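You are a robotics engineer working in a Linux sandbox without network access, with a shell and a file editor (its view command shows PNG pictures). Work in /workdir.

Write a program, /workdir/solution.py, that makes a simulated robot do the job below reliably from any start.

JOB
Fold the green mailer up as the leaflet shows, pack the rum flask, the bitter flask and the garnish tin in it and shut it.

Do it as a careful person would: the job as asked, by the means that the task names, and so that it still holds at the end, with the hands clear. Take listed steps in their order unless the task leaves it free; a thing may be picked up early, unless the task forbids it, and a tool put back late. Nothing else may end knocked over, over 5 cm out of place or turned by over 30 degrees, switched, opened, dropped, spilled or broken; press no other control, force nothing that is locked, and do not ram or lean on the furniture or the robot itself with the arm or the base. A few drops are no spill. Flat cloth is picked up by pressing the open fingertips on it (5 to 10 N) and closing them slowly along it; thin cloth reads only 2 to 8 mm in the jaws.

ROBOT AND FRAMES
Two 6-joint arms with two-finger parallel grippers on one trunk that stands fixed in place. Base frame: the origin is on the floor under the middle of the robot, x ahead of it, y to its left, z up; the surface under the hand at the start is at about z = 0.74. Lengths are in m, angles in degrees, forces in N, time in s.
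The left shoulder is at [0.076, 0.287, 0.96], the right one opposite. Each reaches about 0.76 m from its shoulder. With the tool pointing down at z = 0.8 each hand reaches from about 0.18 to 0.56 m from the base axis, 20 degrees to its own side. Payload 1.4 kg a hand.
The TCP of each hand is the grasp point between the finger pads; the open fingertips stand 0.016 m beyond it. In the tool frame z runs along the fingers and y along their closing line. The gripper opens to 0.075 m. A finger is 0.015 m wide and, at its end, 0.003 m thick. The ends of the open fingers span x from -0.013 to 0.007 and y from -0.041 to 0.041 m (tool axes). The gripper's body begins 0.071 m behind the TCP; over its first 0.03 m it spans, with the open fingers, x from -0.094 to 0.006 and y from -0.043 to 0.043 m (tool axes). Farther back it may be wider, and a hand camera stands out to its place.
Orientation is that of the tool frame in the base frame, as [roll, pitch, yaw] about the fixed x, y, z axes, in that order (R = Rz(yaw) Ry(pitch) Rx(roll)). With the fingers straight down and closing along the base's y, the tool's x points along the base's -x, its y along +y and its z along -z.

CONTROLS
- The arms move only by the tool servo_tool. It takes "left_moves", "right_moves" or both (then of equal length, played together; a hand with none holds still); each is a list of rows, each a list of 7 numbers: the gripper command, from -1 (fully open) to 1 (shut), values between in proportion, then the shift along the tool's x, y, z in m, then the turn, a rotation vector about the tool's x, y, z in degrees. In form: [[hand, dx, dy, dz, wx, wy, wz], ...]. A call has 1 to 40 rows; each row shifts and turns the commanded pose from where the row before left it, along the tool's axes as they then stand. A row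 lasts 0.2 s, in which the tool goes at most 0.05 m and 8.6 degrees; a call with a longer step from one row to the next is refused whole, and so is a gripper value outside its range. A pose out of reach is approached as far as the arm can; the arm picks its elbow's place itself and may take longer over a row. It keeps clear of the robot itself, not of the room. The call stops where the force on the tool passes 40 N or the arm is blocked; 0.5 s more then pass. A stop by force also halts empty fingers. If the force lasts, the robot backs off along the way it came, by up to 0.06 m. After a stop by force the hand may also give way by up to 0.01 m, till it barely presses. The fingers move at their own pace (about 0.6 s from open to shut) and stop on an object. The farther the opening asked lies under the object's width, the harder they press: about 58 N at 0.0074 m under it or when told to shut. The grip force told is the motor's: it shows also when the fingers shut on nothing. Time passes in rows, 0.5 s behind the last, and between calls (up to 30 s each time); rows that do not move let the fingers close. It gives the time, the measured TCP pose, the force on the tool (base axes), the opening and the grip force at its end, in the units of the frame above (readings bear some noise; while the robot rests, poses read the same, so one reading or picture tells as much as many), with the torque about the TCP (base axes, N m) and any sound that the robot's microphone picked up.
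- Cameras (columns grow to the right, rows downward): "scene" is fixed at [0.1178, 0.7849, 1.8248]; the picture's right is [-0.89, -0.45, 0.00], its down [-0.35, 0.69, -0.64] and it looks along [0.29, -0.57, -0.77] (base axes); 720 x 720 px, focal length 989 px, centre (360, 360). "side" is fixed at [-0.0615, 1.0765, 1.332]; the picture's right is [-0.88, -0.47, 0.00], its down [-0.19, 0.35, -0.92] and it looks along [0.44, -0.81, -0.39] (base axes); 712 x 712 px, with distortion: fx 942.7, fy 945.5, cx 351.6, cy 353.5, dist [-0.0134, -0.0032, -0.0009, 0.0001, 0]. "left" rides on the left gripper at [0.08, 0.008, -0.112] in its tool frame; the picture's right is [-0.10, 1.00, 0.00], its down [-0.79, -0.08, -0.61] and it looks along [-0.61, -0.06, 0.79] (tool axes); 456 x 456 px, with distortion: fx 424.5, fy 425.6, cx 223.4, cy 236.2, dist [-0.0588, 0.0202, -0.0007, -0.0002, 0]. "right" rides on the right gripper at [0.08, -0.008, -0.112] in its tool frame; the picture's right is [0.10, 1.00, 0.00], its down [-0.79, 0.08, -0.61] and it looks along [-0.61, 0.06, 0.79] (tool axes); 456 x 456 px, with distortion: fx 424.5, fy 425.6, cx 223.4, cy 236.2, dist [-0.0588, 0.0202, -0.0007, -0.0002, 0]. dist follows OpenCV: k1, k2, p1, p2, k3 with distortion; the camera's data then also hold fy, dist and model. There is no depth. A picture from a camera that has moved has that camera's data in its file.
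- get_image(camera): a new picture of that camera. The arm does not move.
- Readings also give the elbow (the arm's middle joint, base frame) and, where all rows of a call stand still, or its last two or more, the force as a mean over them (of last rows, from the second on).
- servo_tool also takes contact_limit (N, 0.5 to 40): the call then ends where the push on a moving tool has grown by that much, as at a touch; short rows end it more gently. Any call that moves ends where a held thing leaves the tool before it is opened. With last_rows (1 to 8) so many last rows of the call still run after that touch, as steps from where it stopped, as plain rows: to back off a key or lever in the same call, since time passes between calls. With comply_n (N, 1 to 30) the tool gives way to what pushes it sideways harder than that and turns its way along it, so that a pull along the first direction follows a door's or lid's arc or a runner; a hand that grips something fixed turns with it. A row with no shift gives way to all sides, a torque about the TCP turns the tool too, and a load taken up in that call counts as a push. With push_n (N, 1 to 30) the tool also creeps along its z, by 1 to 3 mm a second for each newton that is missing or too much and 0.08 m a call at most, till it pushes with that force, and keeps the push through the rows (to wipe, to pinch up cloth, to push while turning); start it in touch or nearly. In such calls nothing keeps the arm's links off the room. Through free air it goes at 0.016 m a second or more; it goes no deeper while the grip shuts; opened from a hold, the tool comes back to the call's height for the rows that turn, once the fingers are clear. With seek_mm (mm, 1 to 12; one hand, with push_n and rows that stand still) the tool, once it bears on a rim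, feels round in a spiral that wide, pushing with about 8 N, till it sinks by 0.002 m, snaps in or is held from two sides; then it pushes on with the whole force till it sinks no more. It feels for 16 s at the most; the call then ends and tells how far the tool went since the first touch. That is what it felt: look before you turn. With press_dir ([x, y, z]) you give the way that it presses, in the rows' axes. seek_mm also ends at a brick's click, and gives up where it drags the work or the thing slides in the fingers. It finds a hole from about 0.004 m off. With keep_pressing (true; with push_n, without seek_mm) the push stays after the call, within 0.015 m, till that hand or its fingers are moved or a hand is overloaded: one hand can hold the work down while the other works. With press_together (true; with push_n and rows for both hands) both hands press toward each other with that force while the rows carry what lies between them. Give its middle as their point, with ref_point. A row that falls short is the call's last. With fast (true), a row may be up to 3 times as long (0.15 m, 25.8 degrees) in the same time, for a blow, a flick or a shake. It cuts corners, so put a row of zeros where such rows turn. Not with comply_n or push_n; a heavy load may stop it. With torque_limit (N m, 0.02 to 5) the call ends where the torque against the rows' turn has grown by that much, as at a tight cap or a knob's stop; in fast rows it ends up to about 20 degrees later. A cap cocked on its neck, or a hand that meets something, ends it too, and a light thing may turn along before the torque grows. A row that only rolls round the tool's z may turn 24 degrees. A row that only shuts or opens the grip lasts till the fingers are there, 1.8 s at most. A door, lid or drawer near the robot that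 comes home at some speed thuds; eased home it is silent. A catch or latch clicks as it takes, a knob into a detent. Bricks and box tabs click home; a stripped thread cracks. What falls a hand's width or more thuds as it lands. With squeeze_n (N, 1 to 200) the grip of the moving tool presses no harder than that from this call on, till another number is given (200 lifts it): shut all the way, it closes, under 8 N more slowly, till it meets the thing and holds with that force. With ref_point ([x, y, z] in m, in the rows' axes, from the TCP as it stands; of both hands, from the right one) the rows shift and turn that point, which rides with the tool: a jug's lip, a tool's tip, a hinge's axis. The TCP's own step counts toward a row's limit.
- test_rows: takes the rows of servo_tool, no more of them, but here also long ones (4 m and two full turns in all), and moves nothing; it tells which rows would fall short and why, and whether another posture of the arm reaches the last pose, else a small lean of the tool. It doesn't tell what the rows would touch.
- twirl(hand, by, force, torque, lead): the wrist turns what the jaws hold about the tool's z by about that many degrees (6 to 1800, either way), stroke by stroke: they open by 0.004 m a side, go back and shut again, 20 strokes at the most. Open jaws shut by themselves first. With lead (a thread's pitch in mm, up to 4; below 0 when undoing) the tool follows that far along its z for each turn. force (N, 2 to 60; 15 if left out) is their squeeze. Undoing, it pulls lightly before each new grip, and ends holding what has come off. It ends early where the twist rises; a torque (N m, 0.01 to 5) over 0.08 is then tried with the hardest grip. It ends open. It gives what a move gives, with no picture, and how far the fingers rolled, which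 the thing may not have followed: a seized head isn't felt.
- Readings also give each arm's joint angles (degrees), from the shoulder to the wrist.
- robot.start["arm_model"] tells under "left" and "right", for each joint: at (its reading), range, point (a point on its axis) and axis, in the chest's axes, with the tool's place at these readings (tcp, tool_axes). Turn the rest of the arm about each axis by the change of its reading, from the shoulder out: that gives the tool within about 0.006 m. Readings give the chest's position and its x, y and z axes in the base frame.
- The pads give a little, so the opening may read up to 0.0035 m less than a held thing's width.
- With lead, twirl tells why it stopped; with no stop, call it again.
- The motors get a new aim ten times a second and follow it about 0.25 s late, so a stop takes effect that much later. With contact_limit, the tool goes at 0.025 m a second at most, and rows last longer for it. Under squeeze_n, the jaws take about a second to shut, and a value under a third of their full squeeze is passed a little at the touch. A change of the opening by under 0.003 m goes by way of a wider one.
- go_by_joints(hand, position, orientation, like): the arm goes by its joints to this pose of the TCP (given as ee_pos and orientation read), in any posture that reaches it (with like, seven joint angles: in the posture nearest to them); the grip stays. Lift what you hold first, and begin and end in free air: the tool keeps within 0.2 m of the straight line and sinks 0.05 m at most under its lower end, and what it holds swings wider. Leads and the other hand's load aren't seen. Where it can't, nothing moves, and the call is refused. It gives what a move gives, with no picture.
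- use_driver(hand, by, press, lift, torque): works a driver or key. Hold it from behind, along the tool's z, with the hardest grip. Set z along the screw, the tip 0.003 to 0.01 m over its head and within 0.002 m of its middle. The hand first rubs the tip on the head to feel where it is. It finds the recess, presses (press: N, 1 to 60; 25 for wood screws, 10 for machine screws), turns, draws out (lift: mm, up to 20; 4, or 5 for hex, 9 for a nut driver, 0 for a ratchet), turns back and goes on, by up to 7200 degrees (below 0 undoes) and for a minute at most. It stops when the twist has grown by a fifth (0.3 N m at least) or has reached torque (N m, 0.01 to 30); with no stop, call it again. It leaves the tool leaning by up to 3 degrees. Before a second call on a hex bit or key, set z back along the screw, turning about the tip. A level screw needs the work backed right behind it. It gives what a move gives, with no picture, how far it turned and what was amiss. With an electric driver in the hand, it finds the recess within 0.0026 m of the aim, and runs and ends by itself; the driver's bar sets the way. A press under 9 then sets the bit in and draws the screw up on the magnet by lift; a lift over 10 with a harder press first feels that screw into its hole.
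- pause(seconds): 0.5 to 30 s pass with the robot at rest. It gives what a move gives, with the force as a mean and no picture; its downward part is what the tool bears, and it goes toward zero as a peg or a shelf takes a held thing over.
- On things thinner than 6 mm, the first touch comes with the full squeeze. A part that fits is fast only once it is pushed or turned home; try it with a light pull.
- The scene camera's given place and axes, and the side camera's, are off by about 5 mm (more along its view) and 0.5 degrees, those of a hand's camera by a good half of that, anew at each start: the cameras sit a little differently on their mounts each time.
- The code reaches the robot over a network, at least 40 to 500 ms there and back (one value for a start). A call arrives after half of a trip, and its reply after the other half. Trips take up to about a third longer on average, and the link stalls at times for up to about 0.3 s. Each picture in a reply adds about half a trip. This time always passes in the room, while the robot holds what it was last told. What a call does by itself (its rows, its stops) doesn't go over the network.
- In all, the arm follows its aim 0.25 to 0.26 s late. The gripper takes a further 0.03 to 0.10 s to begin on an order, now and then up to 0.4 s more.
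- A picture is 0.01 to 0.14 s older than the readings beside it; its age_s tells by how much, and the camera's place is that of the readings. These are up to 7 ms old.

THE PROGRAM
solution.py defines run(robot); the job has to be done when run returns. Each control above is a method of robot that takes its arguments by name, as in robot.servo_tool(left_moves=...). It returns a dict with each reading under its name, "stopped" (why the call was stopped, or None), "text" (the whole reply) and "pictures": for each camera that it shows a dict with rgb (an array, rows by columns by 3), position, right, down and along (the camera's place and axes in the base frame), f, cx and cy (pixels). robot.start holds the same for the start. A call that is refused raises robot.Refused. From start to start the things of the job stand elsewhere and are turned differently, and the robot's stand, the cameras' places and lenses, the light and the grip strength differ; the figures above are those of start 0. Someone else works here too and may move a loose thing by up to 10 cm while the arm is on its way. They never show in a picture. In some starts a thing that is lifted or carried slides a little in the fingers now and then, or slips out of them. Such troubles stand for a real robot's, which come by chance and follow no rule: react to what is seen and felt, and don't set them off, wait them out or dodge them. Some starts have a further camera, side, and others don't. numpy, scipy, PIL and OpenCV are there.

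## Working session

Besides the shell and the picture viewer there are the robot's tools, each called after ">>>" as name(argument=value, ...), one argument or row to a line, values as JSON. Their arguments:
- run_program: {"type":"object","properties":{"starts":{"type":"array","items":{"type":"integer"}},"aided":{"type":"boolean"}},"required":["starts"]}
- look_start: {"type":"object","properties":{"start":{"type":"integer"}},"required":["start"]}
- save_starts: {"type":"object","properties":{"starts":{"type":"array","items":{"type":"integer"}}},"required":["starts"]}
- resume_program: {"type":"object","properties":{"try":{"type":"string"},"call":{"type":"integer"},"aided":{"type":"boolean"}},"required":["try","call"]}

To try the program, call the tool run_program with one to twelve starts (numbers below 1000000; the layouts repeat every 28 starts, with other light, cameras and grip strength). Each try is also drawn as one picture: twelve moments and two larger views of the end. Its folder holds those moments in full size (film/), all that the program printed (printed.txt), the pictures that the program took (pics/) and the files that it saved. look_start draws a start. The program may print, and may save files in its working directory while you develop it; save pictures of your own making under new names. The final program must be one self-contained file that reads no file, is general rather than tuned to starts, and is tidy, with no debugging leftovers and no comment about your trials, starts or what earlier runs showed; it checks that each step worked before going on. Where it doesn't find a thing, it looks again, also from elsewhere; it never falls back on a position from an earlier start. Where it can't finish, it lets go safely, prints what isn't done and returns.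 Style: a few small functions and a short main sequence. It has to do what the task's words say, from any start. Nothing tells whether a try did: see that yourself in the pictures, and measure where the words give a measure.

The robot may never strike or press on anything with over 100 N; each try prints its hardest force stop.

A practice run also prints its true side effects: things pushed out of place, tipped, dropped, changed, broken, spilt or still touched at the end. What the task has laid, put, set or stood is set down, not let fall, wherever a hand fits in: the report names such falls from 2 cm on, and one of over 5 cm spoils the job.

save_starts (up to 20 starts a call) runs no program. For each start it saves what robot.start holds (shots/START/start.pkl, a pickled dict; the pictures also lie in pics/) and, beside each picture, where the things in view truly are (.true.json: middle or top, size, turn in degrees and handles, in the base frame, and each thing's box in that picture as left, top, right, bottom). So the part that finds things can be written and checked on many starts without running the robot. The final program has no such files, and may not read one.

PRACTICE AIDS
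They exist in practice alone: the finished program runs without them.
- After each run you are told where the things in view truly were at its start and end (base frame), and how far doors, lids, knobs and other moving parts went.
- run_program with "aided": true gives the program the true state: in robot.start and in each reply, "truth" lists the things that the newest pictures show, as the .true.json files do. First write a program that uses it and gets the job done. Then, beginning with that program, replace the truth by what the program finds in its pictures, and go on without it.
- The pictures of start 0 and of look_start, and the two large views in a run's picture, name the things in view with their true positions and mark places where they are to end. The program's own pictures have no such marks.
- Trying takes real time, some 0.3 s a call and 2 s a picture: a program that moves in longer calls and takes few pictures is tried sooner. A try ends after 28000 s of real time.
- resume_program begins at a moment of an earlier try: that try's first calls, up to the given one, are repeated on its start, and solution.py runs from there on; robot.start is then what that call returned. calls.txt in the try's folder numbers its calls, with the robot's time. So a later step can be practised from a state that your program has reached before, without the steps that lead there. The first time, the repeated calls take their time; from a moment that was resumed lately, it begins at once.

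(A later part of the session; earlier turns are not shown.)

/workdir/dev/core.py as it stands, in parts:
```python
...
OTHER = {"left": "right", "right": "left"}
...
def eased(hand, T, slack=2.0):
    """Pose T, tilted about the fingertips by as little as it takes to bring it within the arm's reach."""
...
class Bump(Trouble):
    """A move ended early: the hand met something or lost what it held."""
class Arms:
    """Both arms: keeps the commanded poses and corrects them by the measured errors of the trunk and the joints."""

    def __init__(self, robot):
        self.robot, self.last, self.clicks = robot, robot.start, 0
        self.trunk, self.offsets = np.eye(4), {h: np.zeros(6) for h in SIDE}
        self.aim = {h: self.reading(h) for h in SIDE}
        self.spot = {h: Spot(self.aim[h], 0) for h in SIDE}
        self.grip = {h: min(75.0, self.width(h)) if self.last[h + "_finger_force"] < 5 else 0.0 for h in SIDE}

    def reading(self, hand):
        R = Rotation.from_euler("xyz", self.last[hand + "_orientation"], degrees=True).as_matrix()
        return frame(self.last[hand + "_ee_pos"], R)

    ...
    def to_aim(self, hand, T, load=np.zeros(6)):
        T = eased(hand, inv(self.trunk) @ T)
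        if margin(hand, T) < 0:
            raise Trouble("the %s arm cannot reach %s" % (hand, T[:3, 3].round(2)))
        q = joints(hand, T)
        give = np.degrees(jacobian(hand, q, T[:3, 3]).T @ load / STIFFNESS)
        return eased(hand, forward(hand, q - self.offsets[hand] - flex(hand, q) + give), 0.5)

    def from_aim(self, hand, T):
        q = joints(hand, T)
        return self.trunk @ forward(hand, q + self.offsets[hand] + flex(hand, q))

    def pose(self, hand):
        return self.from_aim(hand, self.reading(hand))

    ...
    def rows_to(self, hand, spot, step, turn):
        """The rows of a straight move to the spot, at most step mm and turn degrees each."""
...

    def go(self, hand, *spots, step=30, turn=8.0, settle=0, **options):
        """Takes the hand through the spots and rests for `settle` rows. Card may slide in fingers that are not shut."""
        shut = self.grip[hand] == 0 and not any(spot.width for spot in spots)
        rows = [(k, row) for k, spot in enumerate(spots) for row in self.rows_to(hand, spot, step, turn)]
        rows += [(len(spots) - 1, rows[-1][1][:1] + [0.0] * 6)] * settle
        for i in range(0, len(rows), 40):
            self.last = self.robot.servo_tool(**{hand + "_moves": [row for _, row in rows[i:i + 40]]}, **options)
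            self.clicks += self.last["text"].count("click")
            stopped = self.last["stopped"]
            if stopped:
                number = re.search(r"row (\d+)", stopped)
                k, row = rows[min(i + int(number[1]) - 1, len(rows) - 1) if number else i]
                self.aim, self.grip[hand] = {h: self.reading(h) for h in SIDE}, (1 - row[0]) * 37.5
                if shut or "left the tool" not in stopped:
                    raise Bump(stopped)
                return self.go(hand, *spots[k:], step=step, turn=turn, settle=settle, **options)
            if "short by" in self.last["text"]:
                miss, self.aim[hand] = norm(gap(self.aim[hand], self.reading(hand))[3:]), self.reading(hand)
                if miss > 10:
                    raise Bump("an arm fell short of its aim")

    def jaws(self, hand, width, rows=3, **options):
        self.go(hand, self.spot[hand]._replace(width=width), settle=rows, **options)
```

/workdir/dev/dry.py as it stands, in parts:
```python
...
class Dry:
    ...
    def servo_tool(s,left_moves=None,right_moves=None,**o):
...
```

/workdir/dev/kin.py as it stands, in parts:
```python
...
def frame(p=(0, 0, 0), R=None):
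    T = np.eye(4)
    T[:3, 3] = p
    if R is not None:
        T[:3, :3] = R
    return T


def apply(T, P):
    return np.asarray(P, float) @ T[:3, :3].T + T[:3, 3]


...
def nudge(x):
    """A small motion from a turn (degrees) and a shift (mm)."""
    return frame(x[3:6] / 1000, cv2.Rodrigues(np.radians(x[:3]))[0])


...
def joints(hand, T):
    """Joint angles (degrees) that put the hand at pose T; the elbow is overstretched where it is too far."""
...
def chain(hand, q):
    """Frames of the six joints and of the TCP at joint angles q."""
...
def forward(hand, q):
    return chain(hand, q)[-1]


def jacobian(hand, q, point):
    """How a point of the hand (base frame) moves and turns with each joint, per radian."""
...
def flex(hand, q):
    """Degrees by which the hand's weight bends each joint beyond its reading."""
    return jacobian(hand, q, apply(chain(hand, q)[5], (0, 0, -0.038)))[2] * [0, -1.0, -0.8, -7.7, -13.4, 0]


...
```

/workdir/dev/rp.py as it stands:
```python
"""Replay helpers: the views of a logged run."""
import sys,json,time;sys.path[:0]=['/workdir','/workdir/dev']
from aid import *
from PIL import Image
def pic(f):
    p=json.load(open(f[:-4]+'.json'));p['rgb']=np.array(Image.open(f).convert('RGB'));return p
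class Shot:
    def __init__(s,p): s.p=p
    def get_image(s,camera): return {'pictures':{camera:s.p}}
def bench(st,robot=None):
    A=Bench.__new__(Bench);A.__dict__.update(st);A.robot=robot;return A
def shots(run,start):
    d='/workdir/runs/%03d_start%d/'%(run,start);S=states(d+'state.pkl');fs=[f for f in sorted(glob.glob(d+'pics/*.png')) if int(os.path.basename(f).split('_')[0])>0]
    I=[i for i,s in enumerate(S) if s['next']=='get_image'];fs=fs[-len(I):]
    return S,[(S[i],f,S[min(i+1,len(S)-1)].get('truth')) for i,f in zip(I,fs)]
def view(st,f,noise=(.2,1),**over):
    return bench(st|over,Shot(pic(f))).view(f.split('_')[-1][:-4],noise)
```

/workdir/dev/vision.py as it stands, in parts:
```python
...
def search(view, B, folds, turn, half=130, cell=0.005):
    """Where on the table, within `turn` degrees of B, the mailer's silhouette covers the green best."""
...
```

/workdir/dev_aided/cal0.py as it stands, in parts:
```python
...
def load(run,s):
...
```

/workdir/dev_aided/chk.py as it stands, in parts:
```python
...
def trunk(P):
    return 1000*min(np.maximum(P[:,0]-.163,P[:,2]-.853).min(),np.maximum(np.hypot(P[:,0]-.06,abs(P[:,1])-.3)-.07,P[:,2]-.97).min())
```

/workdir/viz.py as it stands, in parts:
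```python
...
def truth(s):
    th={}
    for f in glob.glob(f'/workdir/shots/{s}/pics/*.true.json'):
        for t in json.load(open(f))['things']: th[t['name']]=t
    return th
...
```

View /workdir/runs/066_start1/film.png

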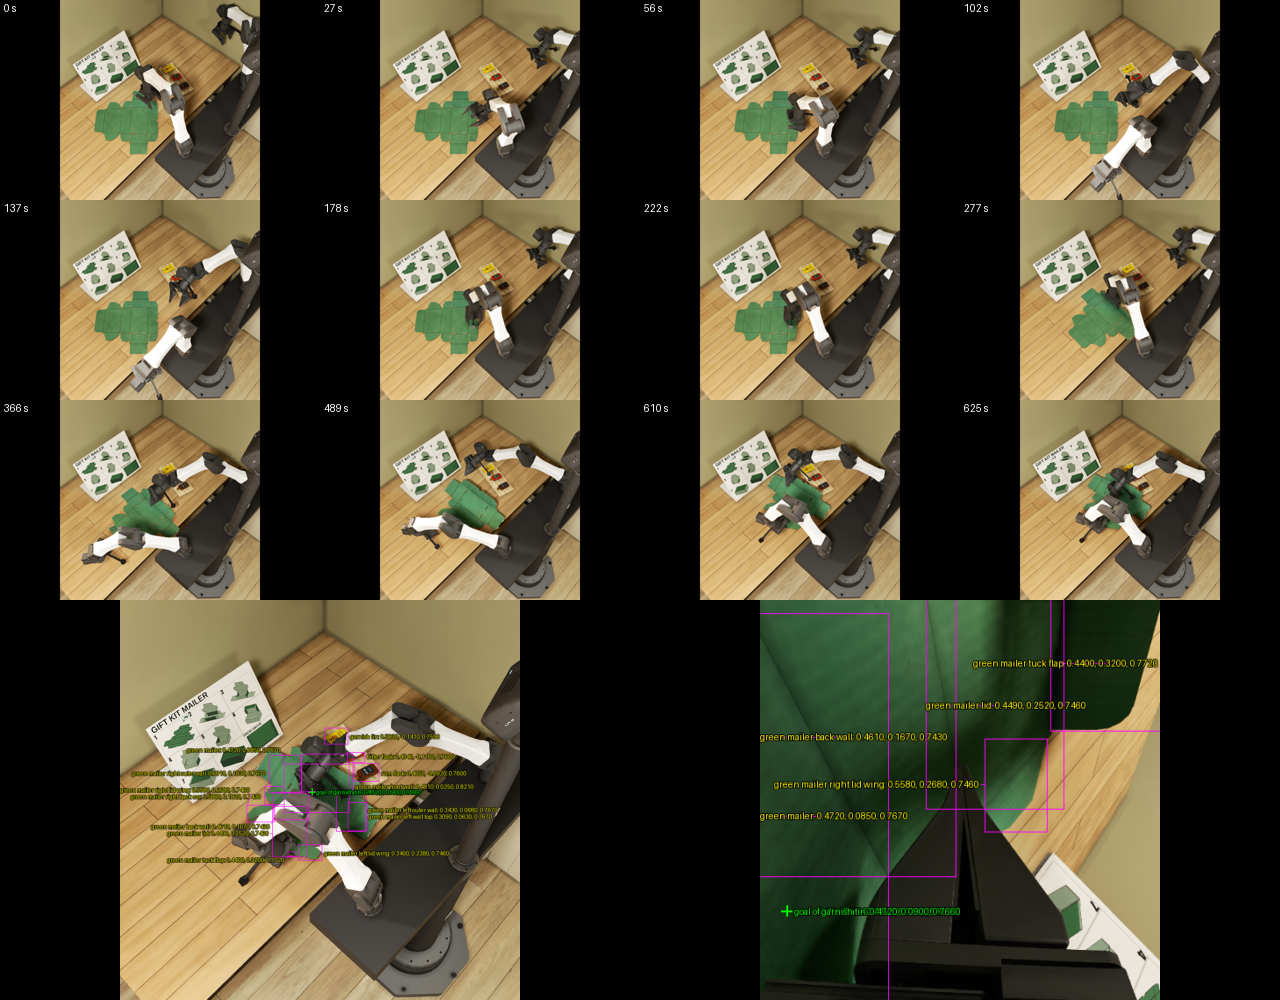

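```bash
cd /workdir; cut -c1-220 runs/066_start1/log.txt | grep -E "^(#|\[|left_ee|left_or|right_ee|right_or|left_wr|right_wr|clock|[A-Zs])"; diff <(cut -d' ' -f1-4 runs/064_start1/calls.txt | head -265) <(cut -d' ' -f1-4 runs/066_start1/calls.txt|head -265) | head -20; cat runs/066_start1/calls.txt | head -5
```

```text
#285  r[150 69 68]e[13 8 40]F[-1 2 0]w0.2 fr=45 bk=28 flap=59 box[224 61 25|-19 -22 96] 
[34. 85. 28. 33. 49. 43.] [-10.4   2.   -4.2  -7.4  19.2 -35.9]
#288  r[152 54 67]e[16 7 39]F[1 -2 -1]w0.2 box[225 61 24|-18 -21 96] 
[35. 78. 42. 25. 49. 50.] [ -9.6   4.7  -5.2  -5.9  17.4 -36.9]
#291  r[148 41 68]e[18 7 39]F[-2 3 -1]w0.2 box[225 61 24|-18 -21 96] 
[37. 68. 63.  8. 55. 59.] [-10.    5.6  -4.2  -8.7  17.3 -38. ]
clock: 623.7
left_ee_pos: [0.3729, 0.3571, 0.7718]
left_orientation: [173.7, 28.0, 86.4]
left_wrist_force: [1.9, 0.7, -1.8]
right_ee_pos: [0.4693, 0.1354, 0.8184]
right_orientation: [118.2, -1.1, 178.8]
right_wrist_force: [3.2, 2.6, -1.1]
stops so far: 1, the hardest at 40 N
clock: 624.9
left_ee_pos: [0.3729, 0.3572, 0.7717]
left_orientation: [173.7, 28.0, 86.4]
left_wrist_force: [2.1, 0.0, -1.0]
right_ee_pos: [0.4617, 0.1564, 0.7834]
right_orientation: [128.0, -1.7, 172.2]
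right_wrist_force: [5.8, 4.2, -2.2]
stops so far: 1, the hardest at 40 N
3,120c3,120
< 3 5.7 s get_image
< 4 15.8 s servo_tool
< 5 16.2 s get_image
< 6 21.9 s servo_tool
< 7 22.3 s get_image
< 8 27.7 s servo_tool
< 9 28.0 s get_image
< 10 32.1 s servo_tool
< 11 32.4 s get_image
< 12 36.9 s servo_tool
< 13 37.2 s get_image
< 14 46.1 s servo_tool
< 15 46.5 s get_image
< 16 51.7 s servo_tool
< 17 52.1 s get_image
< 18 57.3 s servo_tool
< 19 57.6 s get_image
< 20 61.7 s servo_tool
< 21 62.0 s get_image
1 1.6 s servo_tool
2 5.4 s servo_tool
3 5.5 s get_image
4 15.7 s servo_tool
5 15.9 s get_image
```

```bash
cd /workdir; for f in runs/064_start*/log.txt runs/06[0-3]_start*/log.txt; do grep -E "^(adjust|world)" $f | tr -s ' ' | tr '\n' ' ' | cut -c1-300; echo; done | grep adjust
```

```text
adjust [ 2.85 -14.87 -8.09 0.26 -0.91 0.06] [-3.13 0.85 0.53 4.2 -0.57 -0.82 -0.22 -0.03 0.06 -2.19 -1.56 2.71] [ 2.3 0.25 -0.06 -2.69 -0.6 -0.05 0.26 -0.17 -0.07 -2.57 0.71 2.22] rms 0.94 world [ 0. 0. 3.1 -3.6 -6. 0. ] 139.9 
adjust [ 3.52 -24.21 7.46 -0.03 -0.69 -1.62] [-3.56 0.24 0.41 5.19 -1.21 1.03 0. 0.13 0.1 -0.68 -0.61 0.99] [ 3.11 -0.09 -0.13 -1.98 0.5 2.7 0.29 0. 0.11 -1.97 0.42 -0.55] rms 0.81 world [ 0. 0. 3.1 -8.1 -4.4 0. ] 153.9 
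adjust [ 1.35 -15.35 -2.33 -0.07 -0.99 -2.49] [-1.91 0.12 0.34 0.88 -1.25 -4.1 -0.01 -0. 0.03 1.69 -0.4 1.85] [ 1.13 0.18 0.04 -2.67 -1.02 0.41 -0.22 -0.37 -0.31 1.24 0.84 -1.55] rms 1.05 world [ 0. 0. 1.4 2.3 -0.8 0. ] 165.5 
adjust [ 1.88 -2.24 24.38 -0. -0.62 -0.87] [-1.24 0.02 0.05 4.79 1.64 -0.54 0.2 -0.07 -0.11 2.63 0.25 4.32] [ 1.83 0.23 -0.73 1.01 0.09 2.04 0.3 -0.23 -0.1 -0.82 -2.54 2.23] rms 0.83 world [0. 0. 0. 0. 0. 0.] 127.4 
adjust [-0.63 2.57 -7.04 -0.09 -0.62 -0.84] [ 0.06 0.39 -0.49 1.53 1.7 3.21 0.19 -0.15 -0.15 -1.1 0.14 -1.25] [-0.64 -0.24 0.44 0.29 -1.62 -3.49 -0.06 -0.1 -0.11 -1.41 3.07 -0.35] rms 0.81 world [ 0. 0. -0. -4. -0. 0.] 135.1 
adjust [-1.25 13.09 -2.28 0.07 -1.16 -3.02] [ 0.22 0.87 -0.3 2.79 -0.87 -1.17 -0.2 0.05 0.03 0.94 0.01 -3.59] [-0.02 1.13 -0.23 4.55 2.38 -1. -0.04 -0.01 -0.06 1.15 -5.28 -0.04] rms 0.89 world [ 0. 0. -0.3 -11.6 -0.3 0. ] 149.2 
adjust [ 0.56 -2.32 -8.47 0.06 -0.37 0.12] [-0.61 -0.27 0.28 1.65 0.73 2.02 0. -0.07 -0.01 -3.47 -0.58 2.93] [ 0.95 -0.4 -0.06 0.57 0.88 0.5 0.1 -0.25 -0.17 -0.1 -1.23 -5.17] rms 0.89 world [ 0. 0. 0.7 -6. -1.1 0. ] 140.1 
adjust [ 0.39 -11.26 -0.79 -0.05 -1.01 -0.28] [-0.46 0.56 -0.16 -1.17 -0.05 1.23 -0.18 0.19 0.07 1.63 1.47 -2.96] [-0.65 -0.01 0.75 -1.57 -2.07 0.88 0.42 -0.05 0.04 -2.04 -0.75 -5.9 ] rms 0.86 world [ 0. 0. 0.2 4. -0.5 0. ] 147.9 
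adjust [-2.8 13.83 9.49 0.18 -0.6 -0.7 ] [ 2.83 0.21 -0.42 -2.32 1.11 -0.33 -0.27 -0.13 -0.15 2.06 0.73 -5.69] [-3.02 0.49 -0.45 4.2 -0.43 1.53 -0.13 0.05 0.03 1.31 0.26 2.17] rms 1.31 world [ 0. 0. -2.8 -3.1 5.5 0. ] 133.9 
adjust [-1.68 2.29 20.01 0.21 -0.59 -1.72] [ 0.68 0. -0.55 -2.42 -1.53 -1.51 -0.31 -0.13 -0.01 -2.31 -1.19 -1.15] [-2.13 0.23 -0.47 1.33 -1.03 0.73 0.09 0.15 0.13 0.01 -0.3 2.99] rms 1.07 world [ 0. 0. -1.7 4.5 3.5 0. ] 138.2 
adjust [ -0.32 -10.4 -12.03 -0.1 -1.17 -0.26] [ 0.56 0.37 0.08 1. 2.74 0.77 0.04 0.03 -0. 0.3 1.3 -3.23] [ 0.67 0.39 0.11 0.41 0.59 -1.22 0.05 0.01 -0. -0.54 -2.33 3.13] rms 0.79 world [ 0. 0. 0.5 -4.7 -1.9 0. ] 131.3 
adjust [-1.59 1.73 18.37 -0.21 -0.35 -2.34] [ 0.99 -0.48 -0.04 0.43 0.42 3.38 -0.14 0.28 0.07 2.53 -1.4 0.38] [-2.25 0. 0.43 3.65 -0.68 4.24 -0.07 -0.32 -0.17 0.66 0.61 -2.88] rms 1.3 world [ 0. 0. -1.4 -8.2 2. 0. ] 134.4 
adjust [ 1.91 -2.13 24.9 -0.04 -0.59 -0.9 ] [-1.33 -0.03 0.1 4.75 1.67 -0.56 0.17 -0.06 -0.09 2.43 0.29 3.85] [ 1.89 0.29 -0.85 1.01 0.09 2.05 0.29 -0.23 -0.1 -0.86 -2.39 1.94] rms 0.84 world [ 0. 0. 1.9 -10.3 -0.7 0. ] 115.2 
adjust [-0.92 -4.31 -2.92 -0.17 -1.11 -1.62] [ 0.79 0.63 -0.36 0.08 0.73 -0.6 -0.11 0.02 -0.03 2.37 5.22 -1.95] [-0.58 0.23 0.3 0.82 -0.6 -0.67 0.17 0.02 0.01 -0.46 -2.56 6.36] rms 0.84 world [ 0. 0. -0.6 -3.6 1.7 0. ] 143.7 
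adjust [ -1.75 -11.24 12.89 -0.29 -1.21 1.82] [ 1.22 0.17 0.62 -3.46 0.83 2.05 0.22 0.06 -0.01 0.21 -3.36 -2.22] [-2.26 0.6 0.8 0.25 -1.64 1.19 -0.09 -0.19 -0.18 2.35 -1.62 -7.22] rms 0.88 world [ 0. 0. -1.5 4. 2.5 0. ] 121.6 
adjust [-0.17 -2.79 19.73 0.06 -0.63 -1.81] [ 0.22 0.02 0.18 -1.51 -1.45 5.63 -0.46 0.41 0.13 2.08 -1.15 -2.08] [-0.92 -0.34 0.33 0.65 1.22 -0.22 0.19 -0. 0.05 -2.21 -0.83 0.59] rms 0.96 world [ 0. 0. -0.7 1.8 -3.5 0. ] 128.8 
adjust [ 2.88 -15.52 -8.9 0.25 -0.93 0.24] [-3.23 0.81 0.68 4.13 -0.5 -0.87 -0.26 -0.04 0.05 -2.22 -1.63 2.52] [ 2.38 0.22 -0.08 -2.65 -0.6 -0.02 0.24 -0.15 -0.04 -2.82 0.56 2.94] rms 0.98 world [ 0. 0. 2.8 -5.6 -2.5 0. ] 127.3 
adjust [-0.86 -4.3 -3.03 -0.17 -1.05 -1.53] [ 0.79 0.48 -0.3 0.1 0.74 -0.54 -0.11 0.01 -0.04 2.27 5.06 -1.51] [-0.56 0.19 0.27 0.84 -0.6 -0.71 0.2 0.02 0.01 -0.4 -2.25 6.26] rms 0.85 world [ 0. 0. -0.5 -3.7 1.2 0. ] 145.9 
adjust [ -1.75 -10.52 12.88 -0.35 -1.23 2.08] [ 1.22 0.14 0.77 -3.53 0.87 2.01 0.22 0.07 0. 0.17 -3.26 -2.55] [-2.2 0.6 0.91 0.12 -1.68 1.26 -0.11 -0.19 -0.17 2.4 -1.48 -7.27] rms 0.87 world [ 0. 0. -1.5 3.6 2.8 0. ] 124.4 
adjust [-0.23 -2.66 20.16 0.06 -0.66 -1.29] [ 0.26 0.05 0.04 -1.43 -1.45 5.6 -0.43 0.38 0.11 2.44 -1.47 -0.88] [-0.89 -0.3 0.33 0.63 1.31 -0.16 0.16 0.02 0.08 -2.38 -1.33 0.52] rms 0.97 world [ 0. 0. -0.7 2.1 -3.4 0. ] 126.8 
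adjust [ 2.79 -15.73 -8.19 0.26 -0.95 0.47] [-3.21 0.98 0.52 4.11 -0.53 -0.93 -0.28 -0.04 0.05 -2.17 -1.96 2.58] [ 2.32 0.31 -0.15 -2.63 -0.6 0.01 0.23 -0.13 -0.03 -2.85 0.39 2.93] rms 0.89 world [ 0. 0. 2.7 -5.3 -2. 0. ] 134.0 
adjust [ 3.55 -25.65 7.8 -0.09 -0.68 -2.23] [-3.65 0.11 0.43 5.27 -1.15 0.95 0.03 0.13 0.1 -0.64 -0.12 0.72] [ 3.16 -0.19 -0.23 -1.84 0.52 2.78 0.3 -0. 0.11 -1.99 0.23 -0.03] rms 0.86 world [ 0. 0. 3.3 -7.9 -4.8 0. ] 148.6 
adjust [ -1.85 15.47 -13.39 -0.19 -0.73 3.66] [ 3.46 0.48 -0.5 -2.2 3.25 -5.37 -0.03 -0.02 0.05 0.63 1.99 -0.09] [-2.13 0.85 -0.44 1.52 -0.32 0.23 -0.01 -0.03 -0.05 1.2 -0.65 1.14] rms 0.99 world [ 0. 0. -2.2 1. 7.9 0. ] 131.8 
adjust [-0.87 -4.17 -3.19 -0.14 -1.07 -1.58] [ 0.76 0.53 -0.3 0.06 0.69 -0.56 -0.1 0.01 -0.05 2.42 5.3 -1.79] [-0.6 0.28 0.25 0.83 -0.61 -0.72 0.21 0.01 0. -0.38 -2.08 6.02] rms 0.82 world [ 0. 0. -0.5 -3.7 1.2 0. ] 151.3 
adjust [ -0.31 -10.53 -12.23 -0.08 -1.11 -0.3 ] [ 0.56 0.2 0.19 0.97 2.72 0.78 0.05 0.01 -0.01 0.21 1.3 -3.07] [ 0.68 0.32 0.18 0.36 0.6 -1.25 0.08 0.01 -0.01 -0.65 -2.07 3. ] rms 0.8 world [ 0. 0. 0.5 -4.9 -2.1 0. ] 127.7 
adjust [ 2.9 -15.79 -9.12 0.21 -0.99 0.05] [-3.2 0.9 0.68 4.11 -0.48 -0.84 -0.25 -0.06 0.02 -1.95 -1.27 1.97] [ 2.42 0.22 -0.11 -2.59 -0.61 0. 0.21 -0.14 -0.04 -2.84 0.32 3.33] rms 0.97 world [ 0. 0. 3.2 -3.8 -5.2 0. ] 135.6 
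adjust [ 3.46 -24.33 7.7 -0.06 -0.73 -1.9 ] [-3.56 0.21 0.39 5.23 -1.19 0.93 0.01 0.17 0.13 -0.77 -0.41 1.18] [ 3.13 -0.01 -0.27 -1.92 0.51 2.82 0.31 0.01 0.11 -1.87 0.36 -0.83] rms 0.8 world [ 0. 0. 3. -8.2 -3.8 0. ] 152.0 
adjust [-1.31 12.82 -1.95 0.04 -1.14 -2.36] [ 0.19 0.82 -0.24 2.72 -0.84 -1.24 -0.2 0.04 0.03 1.03 -0.09 -3.02] [-0.05 1.18 -0.23 4.48 2.37 -0.95 -0.07 -0.02 -0.06 1.24 -5.53 0.07] rms 0.87 world [ 0. 0. -0.4 -11.5 0.2 0. ] 146.4 
adjust [-0.88 -4.22 -3.45 -0.16 -1.08 -1.76] [ 0.8 0.51 -0.25 0.04 0.74 -0.53 -0.1 0.02 -0.03 2.17 5.18 -2.14] [-0.54 0.16 0.33 0.85 -0.63 -0.69 0.21 0.02 0.01 -0.42 -2.22 6.32] rms 0.86 world [ 0. 0. -0.4 -4.1 0.3 0. ] 153.8 
adjust [ -0.34 -9.77 -12.05 -0.05 -1.06 0.35] [ 0.52 0.24 0.12 0.91 2.7 0.73 0.08 0. -0.02 0.28 1.19 -2.65] [ 0.6 0.3 0.2 0.38 0.64 -1.3 0.06 0. -0.01 -0.65 -2.16 3.2 ] rms 0.75 world [ 0. 0. 0.4 -4.6 -2.4 0. ] 129.1 
```

```bash
cd /workdir; cat > dev/cal7.py <<'E'
from rp import *
import pickle,viz
from multiprocessing import Pool
def get(s):
    S,sh=shots(64,s);m=viz.truth(s)['green mailer'];B=frame([*m['centre'][:2],.74],rot(Z,m['yaw']));out=[]
    for st,f,tr in sh:
        if st['calls']>56 or 'W' in st: break
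        h=f.split('_')[-1][:-4]
        if h=='scene': continue
        v=view(st,f,(9,30));seen=fit([v],B,FLAT,{"place":.01,"yaw":.01},WIDE)
        q,eye=joints(h,v.pose@inv(st['mount'][h])),seen.poses[0]
        if seen.share>.85 and seen.count>60:
            J=jacobian(h,q,eye[:3,3])*JOINT_PLAY;J=np.vstack([eye[:3,:3].T@J[3:],eye[:3,:3].T@np.radians(J[:3])*1000])
            out.append((h,q,inv(B)@eye,np.linalg.cholesky(inv(inv(seen.information)/4+J@J.T)).T))
    return s,B,S[0]['told_mount'],out
if __name__=='__main__':
    R=Pool(2).map(get,[0,1,10,13,17,19,21,22,23,5,6,8]);pickle.dump(R,open('/tmp/cal7.pkl','wb'));print([len(r[3]) for r in R])
E
cd dev; time python3 cal7.py
```

```text
[23, 23, 24, 24, 24, 24, 24, 24, 24, 23, 24, 24]
real	0m59.535s
user	1m48.544s
sys	0m1.856s
```

```bash
cd /workdir/dev; cat > cal8.py <<'E'
from rp import *
import pickle
R=pickle.load(open('/tmp/cal7.pkl','rb'))
def solve(B,told,shots,prior):
    # x: B(3) trunk(3) | per arm: offsets6 mount6 shift3
    free=prior>0
    def errors(y):
        x=np.zeros(len(prior));x[free]=y
        Bx=B@nudge(np.r_[0,0,x[:3],0]);T=frame(.96*Z)@nudge(np.r_[x[3:5],0,0,0,x[5]])@frame(-.96*Z)
        P={h:(v[:6],told[h]@nudge(v[6:12]),frame(v[12:]/1000)) for h,v in zip(SIDE,x[6:].reshape(2,15))}
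        return np.r_[np.ravel([w@gap(Bx@e,T@P[h][2]@forward(h,q+P[h][0])@P[h][1]) for h,q,e,w in shots]),y/prior[free]]
    r=least_squares(errors,np.zeros(free.sum()),max_nfev=10);x=np.zeros(len(prior));x[free]=r.x
    return x,2*r.cost
if __name__=='__main__':
  for s,B,told,shots in R:
    arm=lambda sh:np.tile([3]*6+[.4]*3+[4]*3+[sh]*3,2)
    a,ca=solve(B,told,shots,np.r_[4,25,25,1.5,1.5,5,arm(0)])
    b,cb=solve(B,told,shots,np.r_[4,25,25,1.5,1.5,5,arm(15)])
    c,cc=solve(B,told,shots,np.r_[0,0,0,1.5,1.5,0,arm(15)])
    print(s,'cost %.0f %.0f %.0f'%(ca,cb,cc),'yaw',a[0].round(1),b[0].round(1),'trunk',c[3:5].round(1))
    for v in c[6:].reshape(2,15): print('     ',v[:6].round(1),v[6:12].round(1),v[12:].round(1))
E
python3 cal8.py
```

```text
0 cost 152 106 107 yaw 3.3 1.6 trunk [ 0.3 -1. ]
      [ 0.6  1.   0.5  4.1 -0.7 -0.4] [-0.2 -0.   0.  -2.5 -1.3  3.1] [20.9  6.2 -0.1]
      [-0.8  0.5 -0.3 -2.6 -0.5  0.1] [ 0.2 -0.1 -0.  -2.8  0.1  4.1] [-14.1   1.6   1.2]
1 cost 147 123 124 yaw 2.9 1.0 trunk [ 0.1 -0.8]
      [-0.5  0.2 -0.   5.7 -1.3  1. ] [ 0.   0.1  0.1 -0.6 -0.5  0.7] [23.6  0.2 -5.1]
      [ 0.2  0.5 -0.1 -2.4  0.5  2.7] [ 0.3 -0.   0.1 -1.8 -0.9  1.1] [-7.7 -1.2  3.4]
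10 cost 193 150 150 yaw 1.3 0.5 trunk [-0. -1.]
      [-0.4  0.1  0.2  1.  -1.3 -3.9] [ 0.  -0.   0.   1.8 -0.5  2.6] [ 4.5  0.2 -3. ]
      [ 0.   0.6 -0.1 -3.  -1.   0.6] [-0.2 -0.3 -0.3  1.3 -0.8  2.1] [-9.5 -5.4  2.5]
13 cost 117 105 106 yaw 1.5 0.4 trunk [ 0.  -0.6]
      [ 0.1 -0.1 -0.2  5.1  1.6 -0.7] [ 0.2 -0.1 -0.1  2.7  0.6  4. ] [20.3 -5.2 -3.2]
      [ 0.2  0.1 -0.5  1.   0.1  1.9] [ 0.3 -0.2 -0.1 -0.8 -2.4  1.7] [ 4.3 -2.7 -1.3]
17 cost 112 87 87 yaw -0.1 0.1 trunk [-0.2 -0.8]
      [ 0.3  0.7 -0.5  1.3  1.7  3.5] [ 0.2 -0.2 -0.2 -0.9 -0.3 -0.4] [4.1 2.5 0.9]
      [-0.3 -0.1  0.4  0.2 -1.7 -3.2] [-0.1 -0.1 -0.1 -1.6  2.4  0.7] [ 4.9 -2.2 -0.6]
19 cost 137 137 139 yaw -1.1 -1.0 trunk [ 0.1 -1.2]
      [-0.8  0.8 -0.3  2.8 -0.9 -1.2] [-0.2  0.   0.   1.  -0.1 -3.6] [ 8.9 -3.7 -3.5]
      [ 1.1  1.1 -0.2  4.5  2.4 -1. ] [-0.1  0.  -0.   1.2 -5.3 -0. ] [20.3 -3.7 -3. ]
21 cost 132 126 127 yaw 0.9 0.5 trunk [ 0.1 -0.4]
      [ 0.4 -0.3  0.2  1.8  0.6  2.1] [ 0.  -0.1 -0.  -3.3 -0.   2.3] [11.2  2.9 -1.8]
      [ 0.1 -0.2 -0.1  0.5  0.9  0.6] [ 0.1 -0.3 -0.2 -0.1 -1.5 -4.8] [0.8 1.8 1.2]
22 cost 131 96 97 yaw 0.5 0.5 trunk [-0.1 -1. ]
      [ 0.2  0.6 -0.1 -1.3 -0.   1.5] [-0.2  0.2  0.1  1.5  1.4 -2.4] [-2.5  2.7  0.8]
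      [-0.9  0.3  0.3 -1.5 -2.   1. ] [ 0.4 -0.   0.1 -2.  -1.5 -4. ] [-8.1 -2.   1.1]
23 cost 284 203 203 yaw -2.2 -0.7 trunk [ 0.  -0.6]
      [ 0.9  0.4  0.1 -3.1  1.2 -0.1] [-0.4 -0.1 -0.1  2.  -0.4 -4.6] [-11.4   2.8   4.9]
      [-0.5  0.4 -1.1  4.7 -0.5  1.7] [-0.1  0.1  0.1  1.2 -0.   3.3] [13.4 -2.3 -3.5]
5 cost 192 143 143 yaw -2.0 -1.1 trunk [ 0.1 -0.8]
      [-0.8  0.3 -0.3 -2.9 -1.4 -1. ] [-0.3 -0.1 -0.  -2.7 -1.7  0.2] [-14.3  -0.2   1.4]
      [ 0.1  0.2 -0.6  1.4 -1.2  1. ] [ 0.1  0.2  0.2 -0.3 -0.9  4.5] [ 7.8 -5.6 -2.5]
6 cost 107 91 91 yaw -0.1 -0.1 trunk [ 0.  -1.1]
      [0.3 0.1 0.1 1.2 2.7 0.7] [ 0.   0.1  0.   0.1  2.1 -5. ] [ 4.6 -3.4 -3.2]
      [ 0.7  0.4  0.3  0.3  0.7 -1.4] [ 0.1 -0.  -0.  -0.5 -2.3  3. ] [ 5.3 -0.8  1. ]
8 cost 291 182 183 yaw -1.6 -0.8 trunk [-0.1 -0.8]
      [-0.1  0.1 -0.6  0.6  0.3  4. ] [-0.2  0.2 -0.   2.9 -2.4  2.4] [-0.7  2.1 -2.6]
      [ 0.2  0.3  0.4  3.5 -0.7  5. ] [-0.2 -0.1  0.   0.1 -0.4 -0.2] [18.4 -7.9 -1.5]
```

```bash
cd /workdir/dev; cat > cal9.py <<'E'
from rp import *
import pickle
from multiprocessing import Pool
R=pickle.load(open('/tmp/cal7.pkl','rb'))
def raw(h,q):
    r=q.copy()
    for _ in range(4): r=q-flex(h,r)
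    return r
def basis(h,q):
    F=chain(h,q);g=lambda p:jacobian(h,q,p)[2]
    return g(apply(F[5],(0,0,-.038))),g(apply(F[5],(0.03,0,-.038)))-g(apply(F[5],(0,0,-.038))),g(F[3][:3,3]),g(F[2][:3,3])
def model(h,q,b,v,g,T,told):
    d=b[0]*np.r_[0,-1+g[0],-.8+g[1],-7.7+g[2],-13.4+g[3],g[4]]+b[1]*np.r_[0,0,0,g[5],g[6],g[7]]+np.r_[0,g[8]*b[2][1]+g[9]*b[3][1],g[10]*b[2][2],0,0,0]
    d=d+np.r_[0,g[11:14],0,0]
    H=forward(h,q+d+v[:6])
    if g[14]: H=frame(g[14]*(forward(h,q+d)-H)[:3,3])@H
    return T@frame(v[12:]/1000)@H@told[h]@nudge(v[6:12])
GP=np.array([3,3,10,10,10,10,10,10,3,3,3,1,1,1,1,2,10,10,10.])
def block(i,x,g):
    s,B,told,shots=D[i];T=frame(.96*Z)@nudge(np.r_[x[0],x[1]+g[15],0,g[16],0,g[17]])@frame(-.96*Z);P=dict(zip(SIDE,x[2:].reshape(2,15)))
    return np.r_[np.ravel([w@gap(B@e,model(h,q,b,P[h],g,frame(Y*SIDE[h]*g[18]/1000)@T,told)) for h,q,e,w,b in shots]),x/PR]
D=[(s,B,told,[(h,raw(h,q),e,w,basis(h,raw(h,q))) for h,q,e,w in shots]) for s,B,told,shots in R]
PR=np.r_[.3,.3,np.tile([.7,.5,.5,3,3,3]+[.25]*3+[3]*3+[15,6,5],2)]
def jac(a):
    i,x,g,free=a;r=block(i,x,g)
    return r,np.array([(block(i,x+d*1e-3,g)-r)*1e3 for d in np.eye(len(x))]).T,np.array([(block(i,x,g+np.eye(len(g))[k]*1e-3)-r)*1e3 for k in free]).T
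def run(free,P):
    g=np.zeros(len(GP));xs=np.zeros((len(D),32));n=len(free)
    for it in range(4):
        J=P.map(jac,[(i,xs[i],g,free) for i in range(len(D))]);H=np.diag(GP[free]**-2.);b=g[free]/GP[free]**2;keep=[]
        for r,A,G in J:
            K=np.linalg.pinv(A);Q=G-A@(K@G);H=H+Q.T@Q;b=b+Q.T@r;keep.append((K@r,K@G))
        dg=-np.linalg.solve(H,b);g[free]+=dg
        for i,(a,c) in enumerate(keep): xs[i]-=a+c@dg
    c=[(block(i,xs[i],g)**2).sum() for i in range(len(D))]
    print('cost %.0f'%sum(c),np.round(c),dict(zip(free,['%.2f(%.2f)'%p for p in zip(g[free],np.sqrt(np.diag(inv(H))))])));return xs,g
if __name__=='__main__':
    P=Pool(2)
    run([15],P);run([14,15],P);run([0,1,2,3,15],P);xs,g=run([k for k in range(19) if k!=14],P)
    print(xs[:,:2].std(0).round(2));V=xs[:,2:].reshape(-1,15);print(V.mean(0).round(1));print(V.std(0).round(2))
    for k,h in enumerate(SIDE):
        W=V[k::2];c=np.linalg.lstsq(W[:,:6],W[:,12:],rcond=None)[0];print(h,c.T.round(1),(W[:,12:]-W[:,:6]@c).std(0).round(1))
E
time python3 cal9.py
```

```text
cost 1651 [120. 128. 156. 112.  93. 154. 133. 104. 216. 151.  96. 189.] {15: '-0.83(0.09)'}
cost 1650 [119. 128. 156. 113.  93. 153. 131. 104. 215. 152.  96. 189.] {14: '-0.01(0.01)', 15: '-0.83(0.09)'}
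cost 1639 [121. 126. 152. 112.  93. 156. 128. 108. 212. 147.  96. 189.] {0: '-0.09(0.11)', 1: '0.68(0.26)', 2: '0.03(0.44)', 3: '1.75(0.93)', 15: '-0.80(0.09)'}
cost 1563 [112. 132. 152. 111.  89. 142. 123.  99. 191. 144.  92. 177.] {0: '3.43(0.55)', 1: '-2.18(0.78)', 2: '1.11(0.74)', 3: '0.93(0.96)', 4: '0.00(10.00)', 5: '1.56(1.22)', 6: '3.64(1.19)', 7: '1.24(0.91)', 8: '-3.83(0.86)', 9: '0.76(0.83)', 10: '3.34(0.80)', 11: '0.36(0.26)', 12: '-0.08(0.18)', 13: '0.85(0.53)', 15: '-0.84(0.09)', 16: '3.66(2.93)', 17: '-1.06(1.09)', 18: '1.48(1.22)'}
[0.1  0.19]
[-0.   0.  -0.   0.3 -0.   0.6  0.1 -0.  -0.  -0.2 -0.9  0.5  0.3 -0.9 -0. ]
[ 0.52  0.32  0.32  2.66  1.27  2.07  0.19  0.13  0.1   1.77  1.53  2.89 11.24  2.9   2.32]
left [[ 5.2 -1.2 -0.1  4.2 -1.4 -0.2]
 [ 5.8  0.8  1.  -0.2 -2.5  0.7]
 [ 2.9  1.9 -1.  -0.6 -0.3 -0.1]] [1.1 0.9 0.8]
right [[ 6.7 -0.5  2.7  3.9 -1.6 -0.1]
 [-5.1 -3.4 -0.3 -0.4  3.  -0.5]
 [-0.2 -0.6  1.3 -0.8  0.5  0.2]] [0.8 0.6 0.7]
real	1m33.518s
user	2m44.704s
sys	0m0.499s
```

```bash
cd /workdir/dev; cat > cal10.py <<'E'
from rp import *
import pickle
R=pickle.load(open('/tmp/cal7.pkl','rb'));rec=pickle.load(open('/tmp/rec.pkl','rb'))
k=next(i for i,r in enumerate(rec) if 'left' in r[0]);spots=[(h,T,frame((.4,.24 if i<k else .16,.74),rot(Z,-90)),w) for i,(j,w,h,T,_) in enumerate(rec)][::4]
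def solve(B,told,shots,prior,pitch=0,tie=0):
    free=prior>0
    def parts(y):
        x=np.zeros(len(prior));x[free]=y
        Bx=B@nudge(np.r_[0,0,x[:3],0]);T=frame(.96*Z)@nudge(np.r_[x[3],x[4]+pitch,0,0,0,x[5]])@frame(-.96*Z)
        return Bx,{h:(v[:6],told[h]@nudge(v[6:12]),T@frame(v[12:]/1000-tie*JN[h]@np.radians(v[:6]))) for h,v in zip(SIDE,x[6:].reshape(2,15))}
    def errors(y):
        Bx,P=parts(y)
        return np.r_[np.ravel([w@gap(Bx@e,P[h][2]@forward(h,q+P[h][0])@P[h][1]) for h,q,e,w in shots]),y/prior[free]]
    def tips(y):
        Bx,P=parts(y);W=B@inv(Bx)
        return np.array([apply(inv(Bs)@W@P[h][2]@forward(h,joints(h,Bs@T)+P[h][0]),TIP) for h,T,Bs,w in spots])*1000
    r=least_squares(errors,np.zeros(free.sum()),max_nfev=10);C=np.linalg.cholesky(inv(r.jac.T@r.jac));t=tips(r.x)
    sd=np.sqrt(sum(((tips(r.x+c*.01)-t)*100)**2 for c in C.T))
    return t,sd,2*r.cost
N=frame((.39,0,.8),np.diag([-1.,1,-1]));JN={h:jacobian(h,joints(h,N),N[:3,3])[:3] for h in SIDE};print((JN['left']*17.45).round(1))
for s,B,told,shots in R:
    a=solve(B,told,shots,np.r_[4,25,25,1.5,1.5,5,np.tile([3]*6+[.4]*3+[4]*3+[0]*3,2)])
    b=solve(B,told,shots,np.r_[2,25,25,.3,.3,0,np.tile([.8,.6,.6,3,3,3]+[.3]*3+[3]*3+[15,6,4],2)],-.83)
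    c=solve(B,told,shots,np.r_[2,25,25,.3,.3,0,np.tile([.8,.6,.6,3,3,3]+[.3]*3+[3]*3+[3,3,3],2)],-.83,1)
    t=solve(B,told,shots,np.r_[0,0,0,.3,.3,0,np.tile([.8,.6,.6,3,3,3]+[.3]*3+[3]*3+[15,6,4],2)],-.83)
    print(s,'cost',*['%.0f'%v[2] for v in(a,b,c,t)],'| max diff',*[abs(v[0]-t[0]).max(0).round(1) for v in(a,b,c)],'| sd',*[v[1].mean(0).round(1) for v in(b,c)])
E
time python3 cal10.py
```

```text
[[-5.2 -2.2 -4.2 -3.3  1.8 -0. ]
 [-5.8  1.7  3.4  2.6  2.3 -0.8]
 [-0.  -7.4 -3.6  0.6 -0.5  0. ]]
0 cost 152 114 122 117 | max diff [1.4 1.8 1.3] [0.  0.1 0. ] [0.1 0.1 0.2] | sd [0.4 0.5 0.7] [0.4 0.5 0.7]
1 cost 147 127 129 128 | max diff [1.7 1.2 2.3] [0. 0. 0.] [0.1 0.2 0.2] | sd [0.5 0.5 0.8] [0.5 0.5 0.8]
10 cost 193 154 155 155 | max diff [2.3 2.2 3.3] [0. 0. 0.] [0.2 0.2 0.3] | sd [0.5 0.5 0.7] [0.5 0.5 0.7]
13 cost 117 109 116 111 | max diff [0.9 1.1 1.4] [0. 0. 0.] [0.4 0.2 0.4] | sd [0.5 0.5 0.7] [0.5 0.5 0.7]
17 cost 112 91 95 91 | max diff [0.8 1.6 1.9] [0. 0. 0.] [0.1 0.1 0.1] | sd [0.5 0.6 0.8] [0.5 0.6 0.8]
19 cost 137 146 188 151 | max diff [0.1 0.2 0.2] [0.  0.1 0. ] [0.3 0.2 0.3] | sd [0.4 0.5 0.6] [0.4 0.5 0.6]
21 cost 132 131 134 132 | max diff [0.5 1.  0.7] [0. 0. 0.] [0.1 0.1 0.1] | sd [0.4 0.5 0.6] [0.4 0.5 0.6]
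22 cost 131 101 103 102 | max diff [1.3 1.6 1.6] [0. 0. 0.] [0.1 0.1 0.2] | sd [0.4 0.5 0.6] [0.4 0.5 0.6]
23 cost 284 213 215 214 | max diff [0.9 2.5 3.2] [0. 0. 0.] [0.2 0.1 0.2] | sd [0.5 0.5 0.7] [0.5 0.5 0.7]
5 cost 192 148 148 149 | max diff [1.2 1.8 3.2] [0.  0.1 0.1] [0.1 0.1 0.1] | sd [0.5 0.5 0.7] [0.5 0.5 0.7]
6 cost 107 95 99 96 | max diff [0.7 1.1 1.8] [0. 0. 0.] [0.2 0.1 0.3] | sd [0.5 0.6 0.8] [0.5 0.6 0.8]
8 cost 291 186 193 188 | max diff [2.1 3.7 3.4] [0.  0.1 0. ] [0.2 0.1 0.2] | sd [0.5 0.6 0.7] [0.5 0.6 0.7]
real	3m40.215s
user	3m34.761s
sys	0m0.259s
```

```bash
cd /workdir/dev; cp -r /workdir/dev /tmp/dev_bak_0400; python3 - <<'E'
import re
def sub(f,a,b,n=1):
    s=open(f).read();assert s.count(a)>=1,(f,a);open(f,'w').write(s.replace(a,b) if n==0 else s.replace(a,b,n))
sub('core.py','''keeps the commanded poses and corrects them by the measured errors of the trunk and the joints."""''','''keeps the commanded poses and corrects them by the measured errors of the arms' roots and joints."""''')
sub('core.py','''        self.trunk, self.offsets = np.eye(4), {h: np.zeros(6) for h in SIDE}
        self.aim = {h: self.reading(h) for h in SIDE}
''','''        self.root, self.offsets = {h: np.eye(4) for h in SIDE}, {h: np.zeros(6) for h in SIDE}
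        self.aim = {h: self.reading(h) for h in SIDE}
''')
sub('core.py','T = eased(hand, inv(self.trunk) @ T)','T = eased(hand, inv(self.root[hand]) @ T)')
sub('core.py','return self.trunk @ forward(','return self.root[hand] @ forward(')
s=open('core.py').read();a=s.index('    def go(self');b=s.index('    def jaws(')
s=s[:a]+'''    def take_stock(self):
        """Sets both commanded poses, which a stop leaves unknown, to where the hands are."""
        for hand in SIDE:
            self.aim[hand], told = self.reading(hand), self.last
            with suppress(self.robot.Refused):
                self.last = self.robot.go_by_joints(hand=hand, position=told[hand + "_ee_pos"],
                                                    orientation=told[hand + "_orientation"], like=told[hand + "_joint angles"])

    def go(self, hand, *spots, step=30, turn=8.0, settle=0, **options):
        """Takes the hand through the spots and rests for `settle` rows. Card may slide in fingers that are not shut."""
        shut, other = self.grip[hand] == 0 and not any(spot.width for spot in spots), OTHER[hand]
        rows = [(k, row) for k, spot in enumerate(spots) for row in self.rows_to(hand, spot, step, turn)]
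        rows += [(len(spots) - 1, rows[-1][1][:1] + [0.0] * 6)] * settle
        text, goal = "", self.aim[hand]
        for i in range(0, len(rows), 40):
            self.last = self.robot.servo_tool(**{hand + "_moves": [row for _, row in rows[i:i + 40]]}, **options)
            text, stopped = text + self.last["text"], self.last["stopped"]
            if stopped:
                break
        self.clicks += text.count("click")
        if stopped or "short by" in text:
            self.take_stock()
            if stopped and (shut or "left the tool" not in stopped):
                raise Bump(stopped)
            if not stopped and norm(gap(goal, self.aim[hand])[3:]) > 10:
                raise Bump("an arm fell short of its aim")
            if self.spot[other].load.any() and self.spot[other] is not self.restored:
                self.restored = self.spot[other]
                self.go(other, self.spot[other], step=8)
        if stopped:
            number = re.search(r"row (\\d+)", stopped)
            k = rows[min(i + int(number[1]) - 1, len(rows) - 1) if number else i][0]
            self.grip[hand] = spots[k].width
            self.go(hand, *spots[k:], step=step, turn=turn, settle=settle, **options)

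'''+s[b:]
open('core.py','w').write(s)
E
sed -n '/def take_stock/,/def jaws/p' core.py >/dev/null; grep -n "trunk" *.py | grep -v "^cal\|^steps\|^arm\|^des\|^srch" | cut -c1-170
```

```text
chk.py:44:def trunk(P):
core.py:38:    """The least that is left to a joint's limit (degrees), to the trunk or to the table (mm) at these spots."""
dry.py:36:                    s.low(h[0]+'trunk',trunk(np.vstack([apply(s.T[h],shape.BODY[h]),links(h,joints(h,s.T[h]))[:330]]))-20)
exp.py:2:from chk import BODY,trunk
exp.py:6:    return min(m,min((apply(s.pose,BODY[h])[:,2].min()-.74)*1000-4 for s in spots),min(trunk(apply(s.pose,BODY[h])) for s in spots))
eyes.py:26:        a, b = [joints(hand, inv(self.trunk) @ T) for T in ends]
eyes.py:28:        poses = [self.trunk @ forward(hand, a + (b - a) * t) for t in shares]
eyes.py:142:    """Fits the blank's place, the trunk's lean, the joints' offsets and the cameras' mounts to the shots."""
eyes.py:145:        A.trunk = frame(0.96 * Z) @ nudge(np.r_[x[3:5], 0, 0, 0, x[5]]) @ frame(-0.96 * Z)
eyes.py:148:        misses = [weights @ gap(A.B @ eye, A.trunk @ forward(h, q + A.offsets[h]) @ A.mount[h]) for h, q, eye, weights in shots]
t.py:2:from chk import BODY,trunk
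t.py:7:    return min(m,min((apply(s.pose,BODY[h])[:,2].min()-.74)*1000-4 for s in spots),min(trunk(apply(s.pose,BODY[h])) for s in spots))
```

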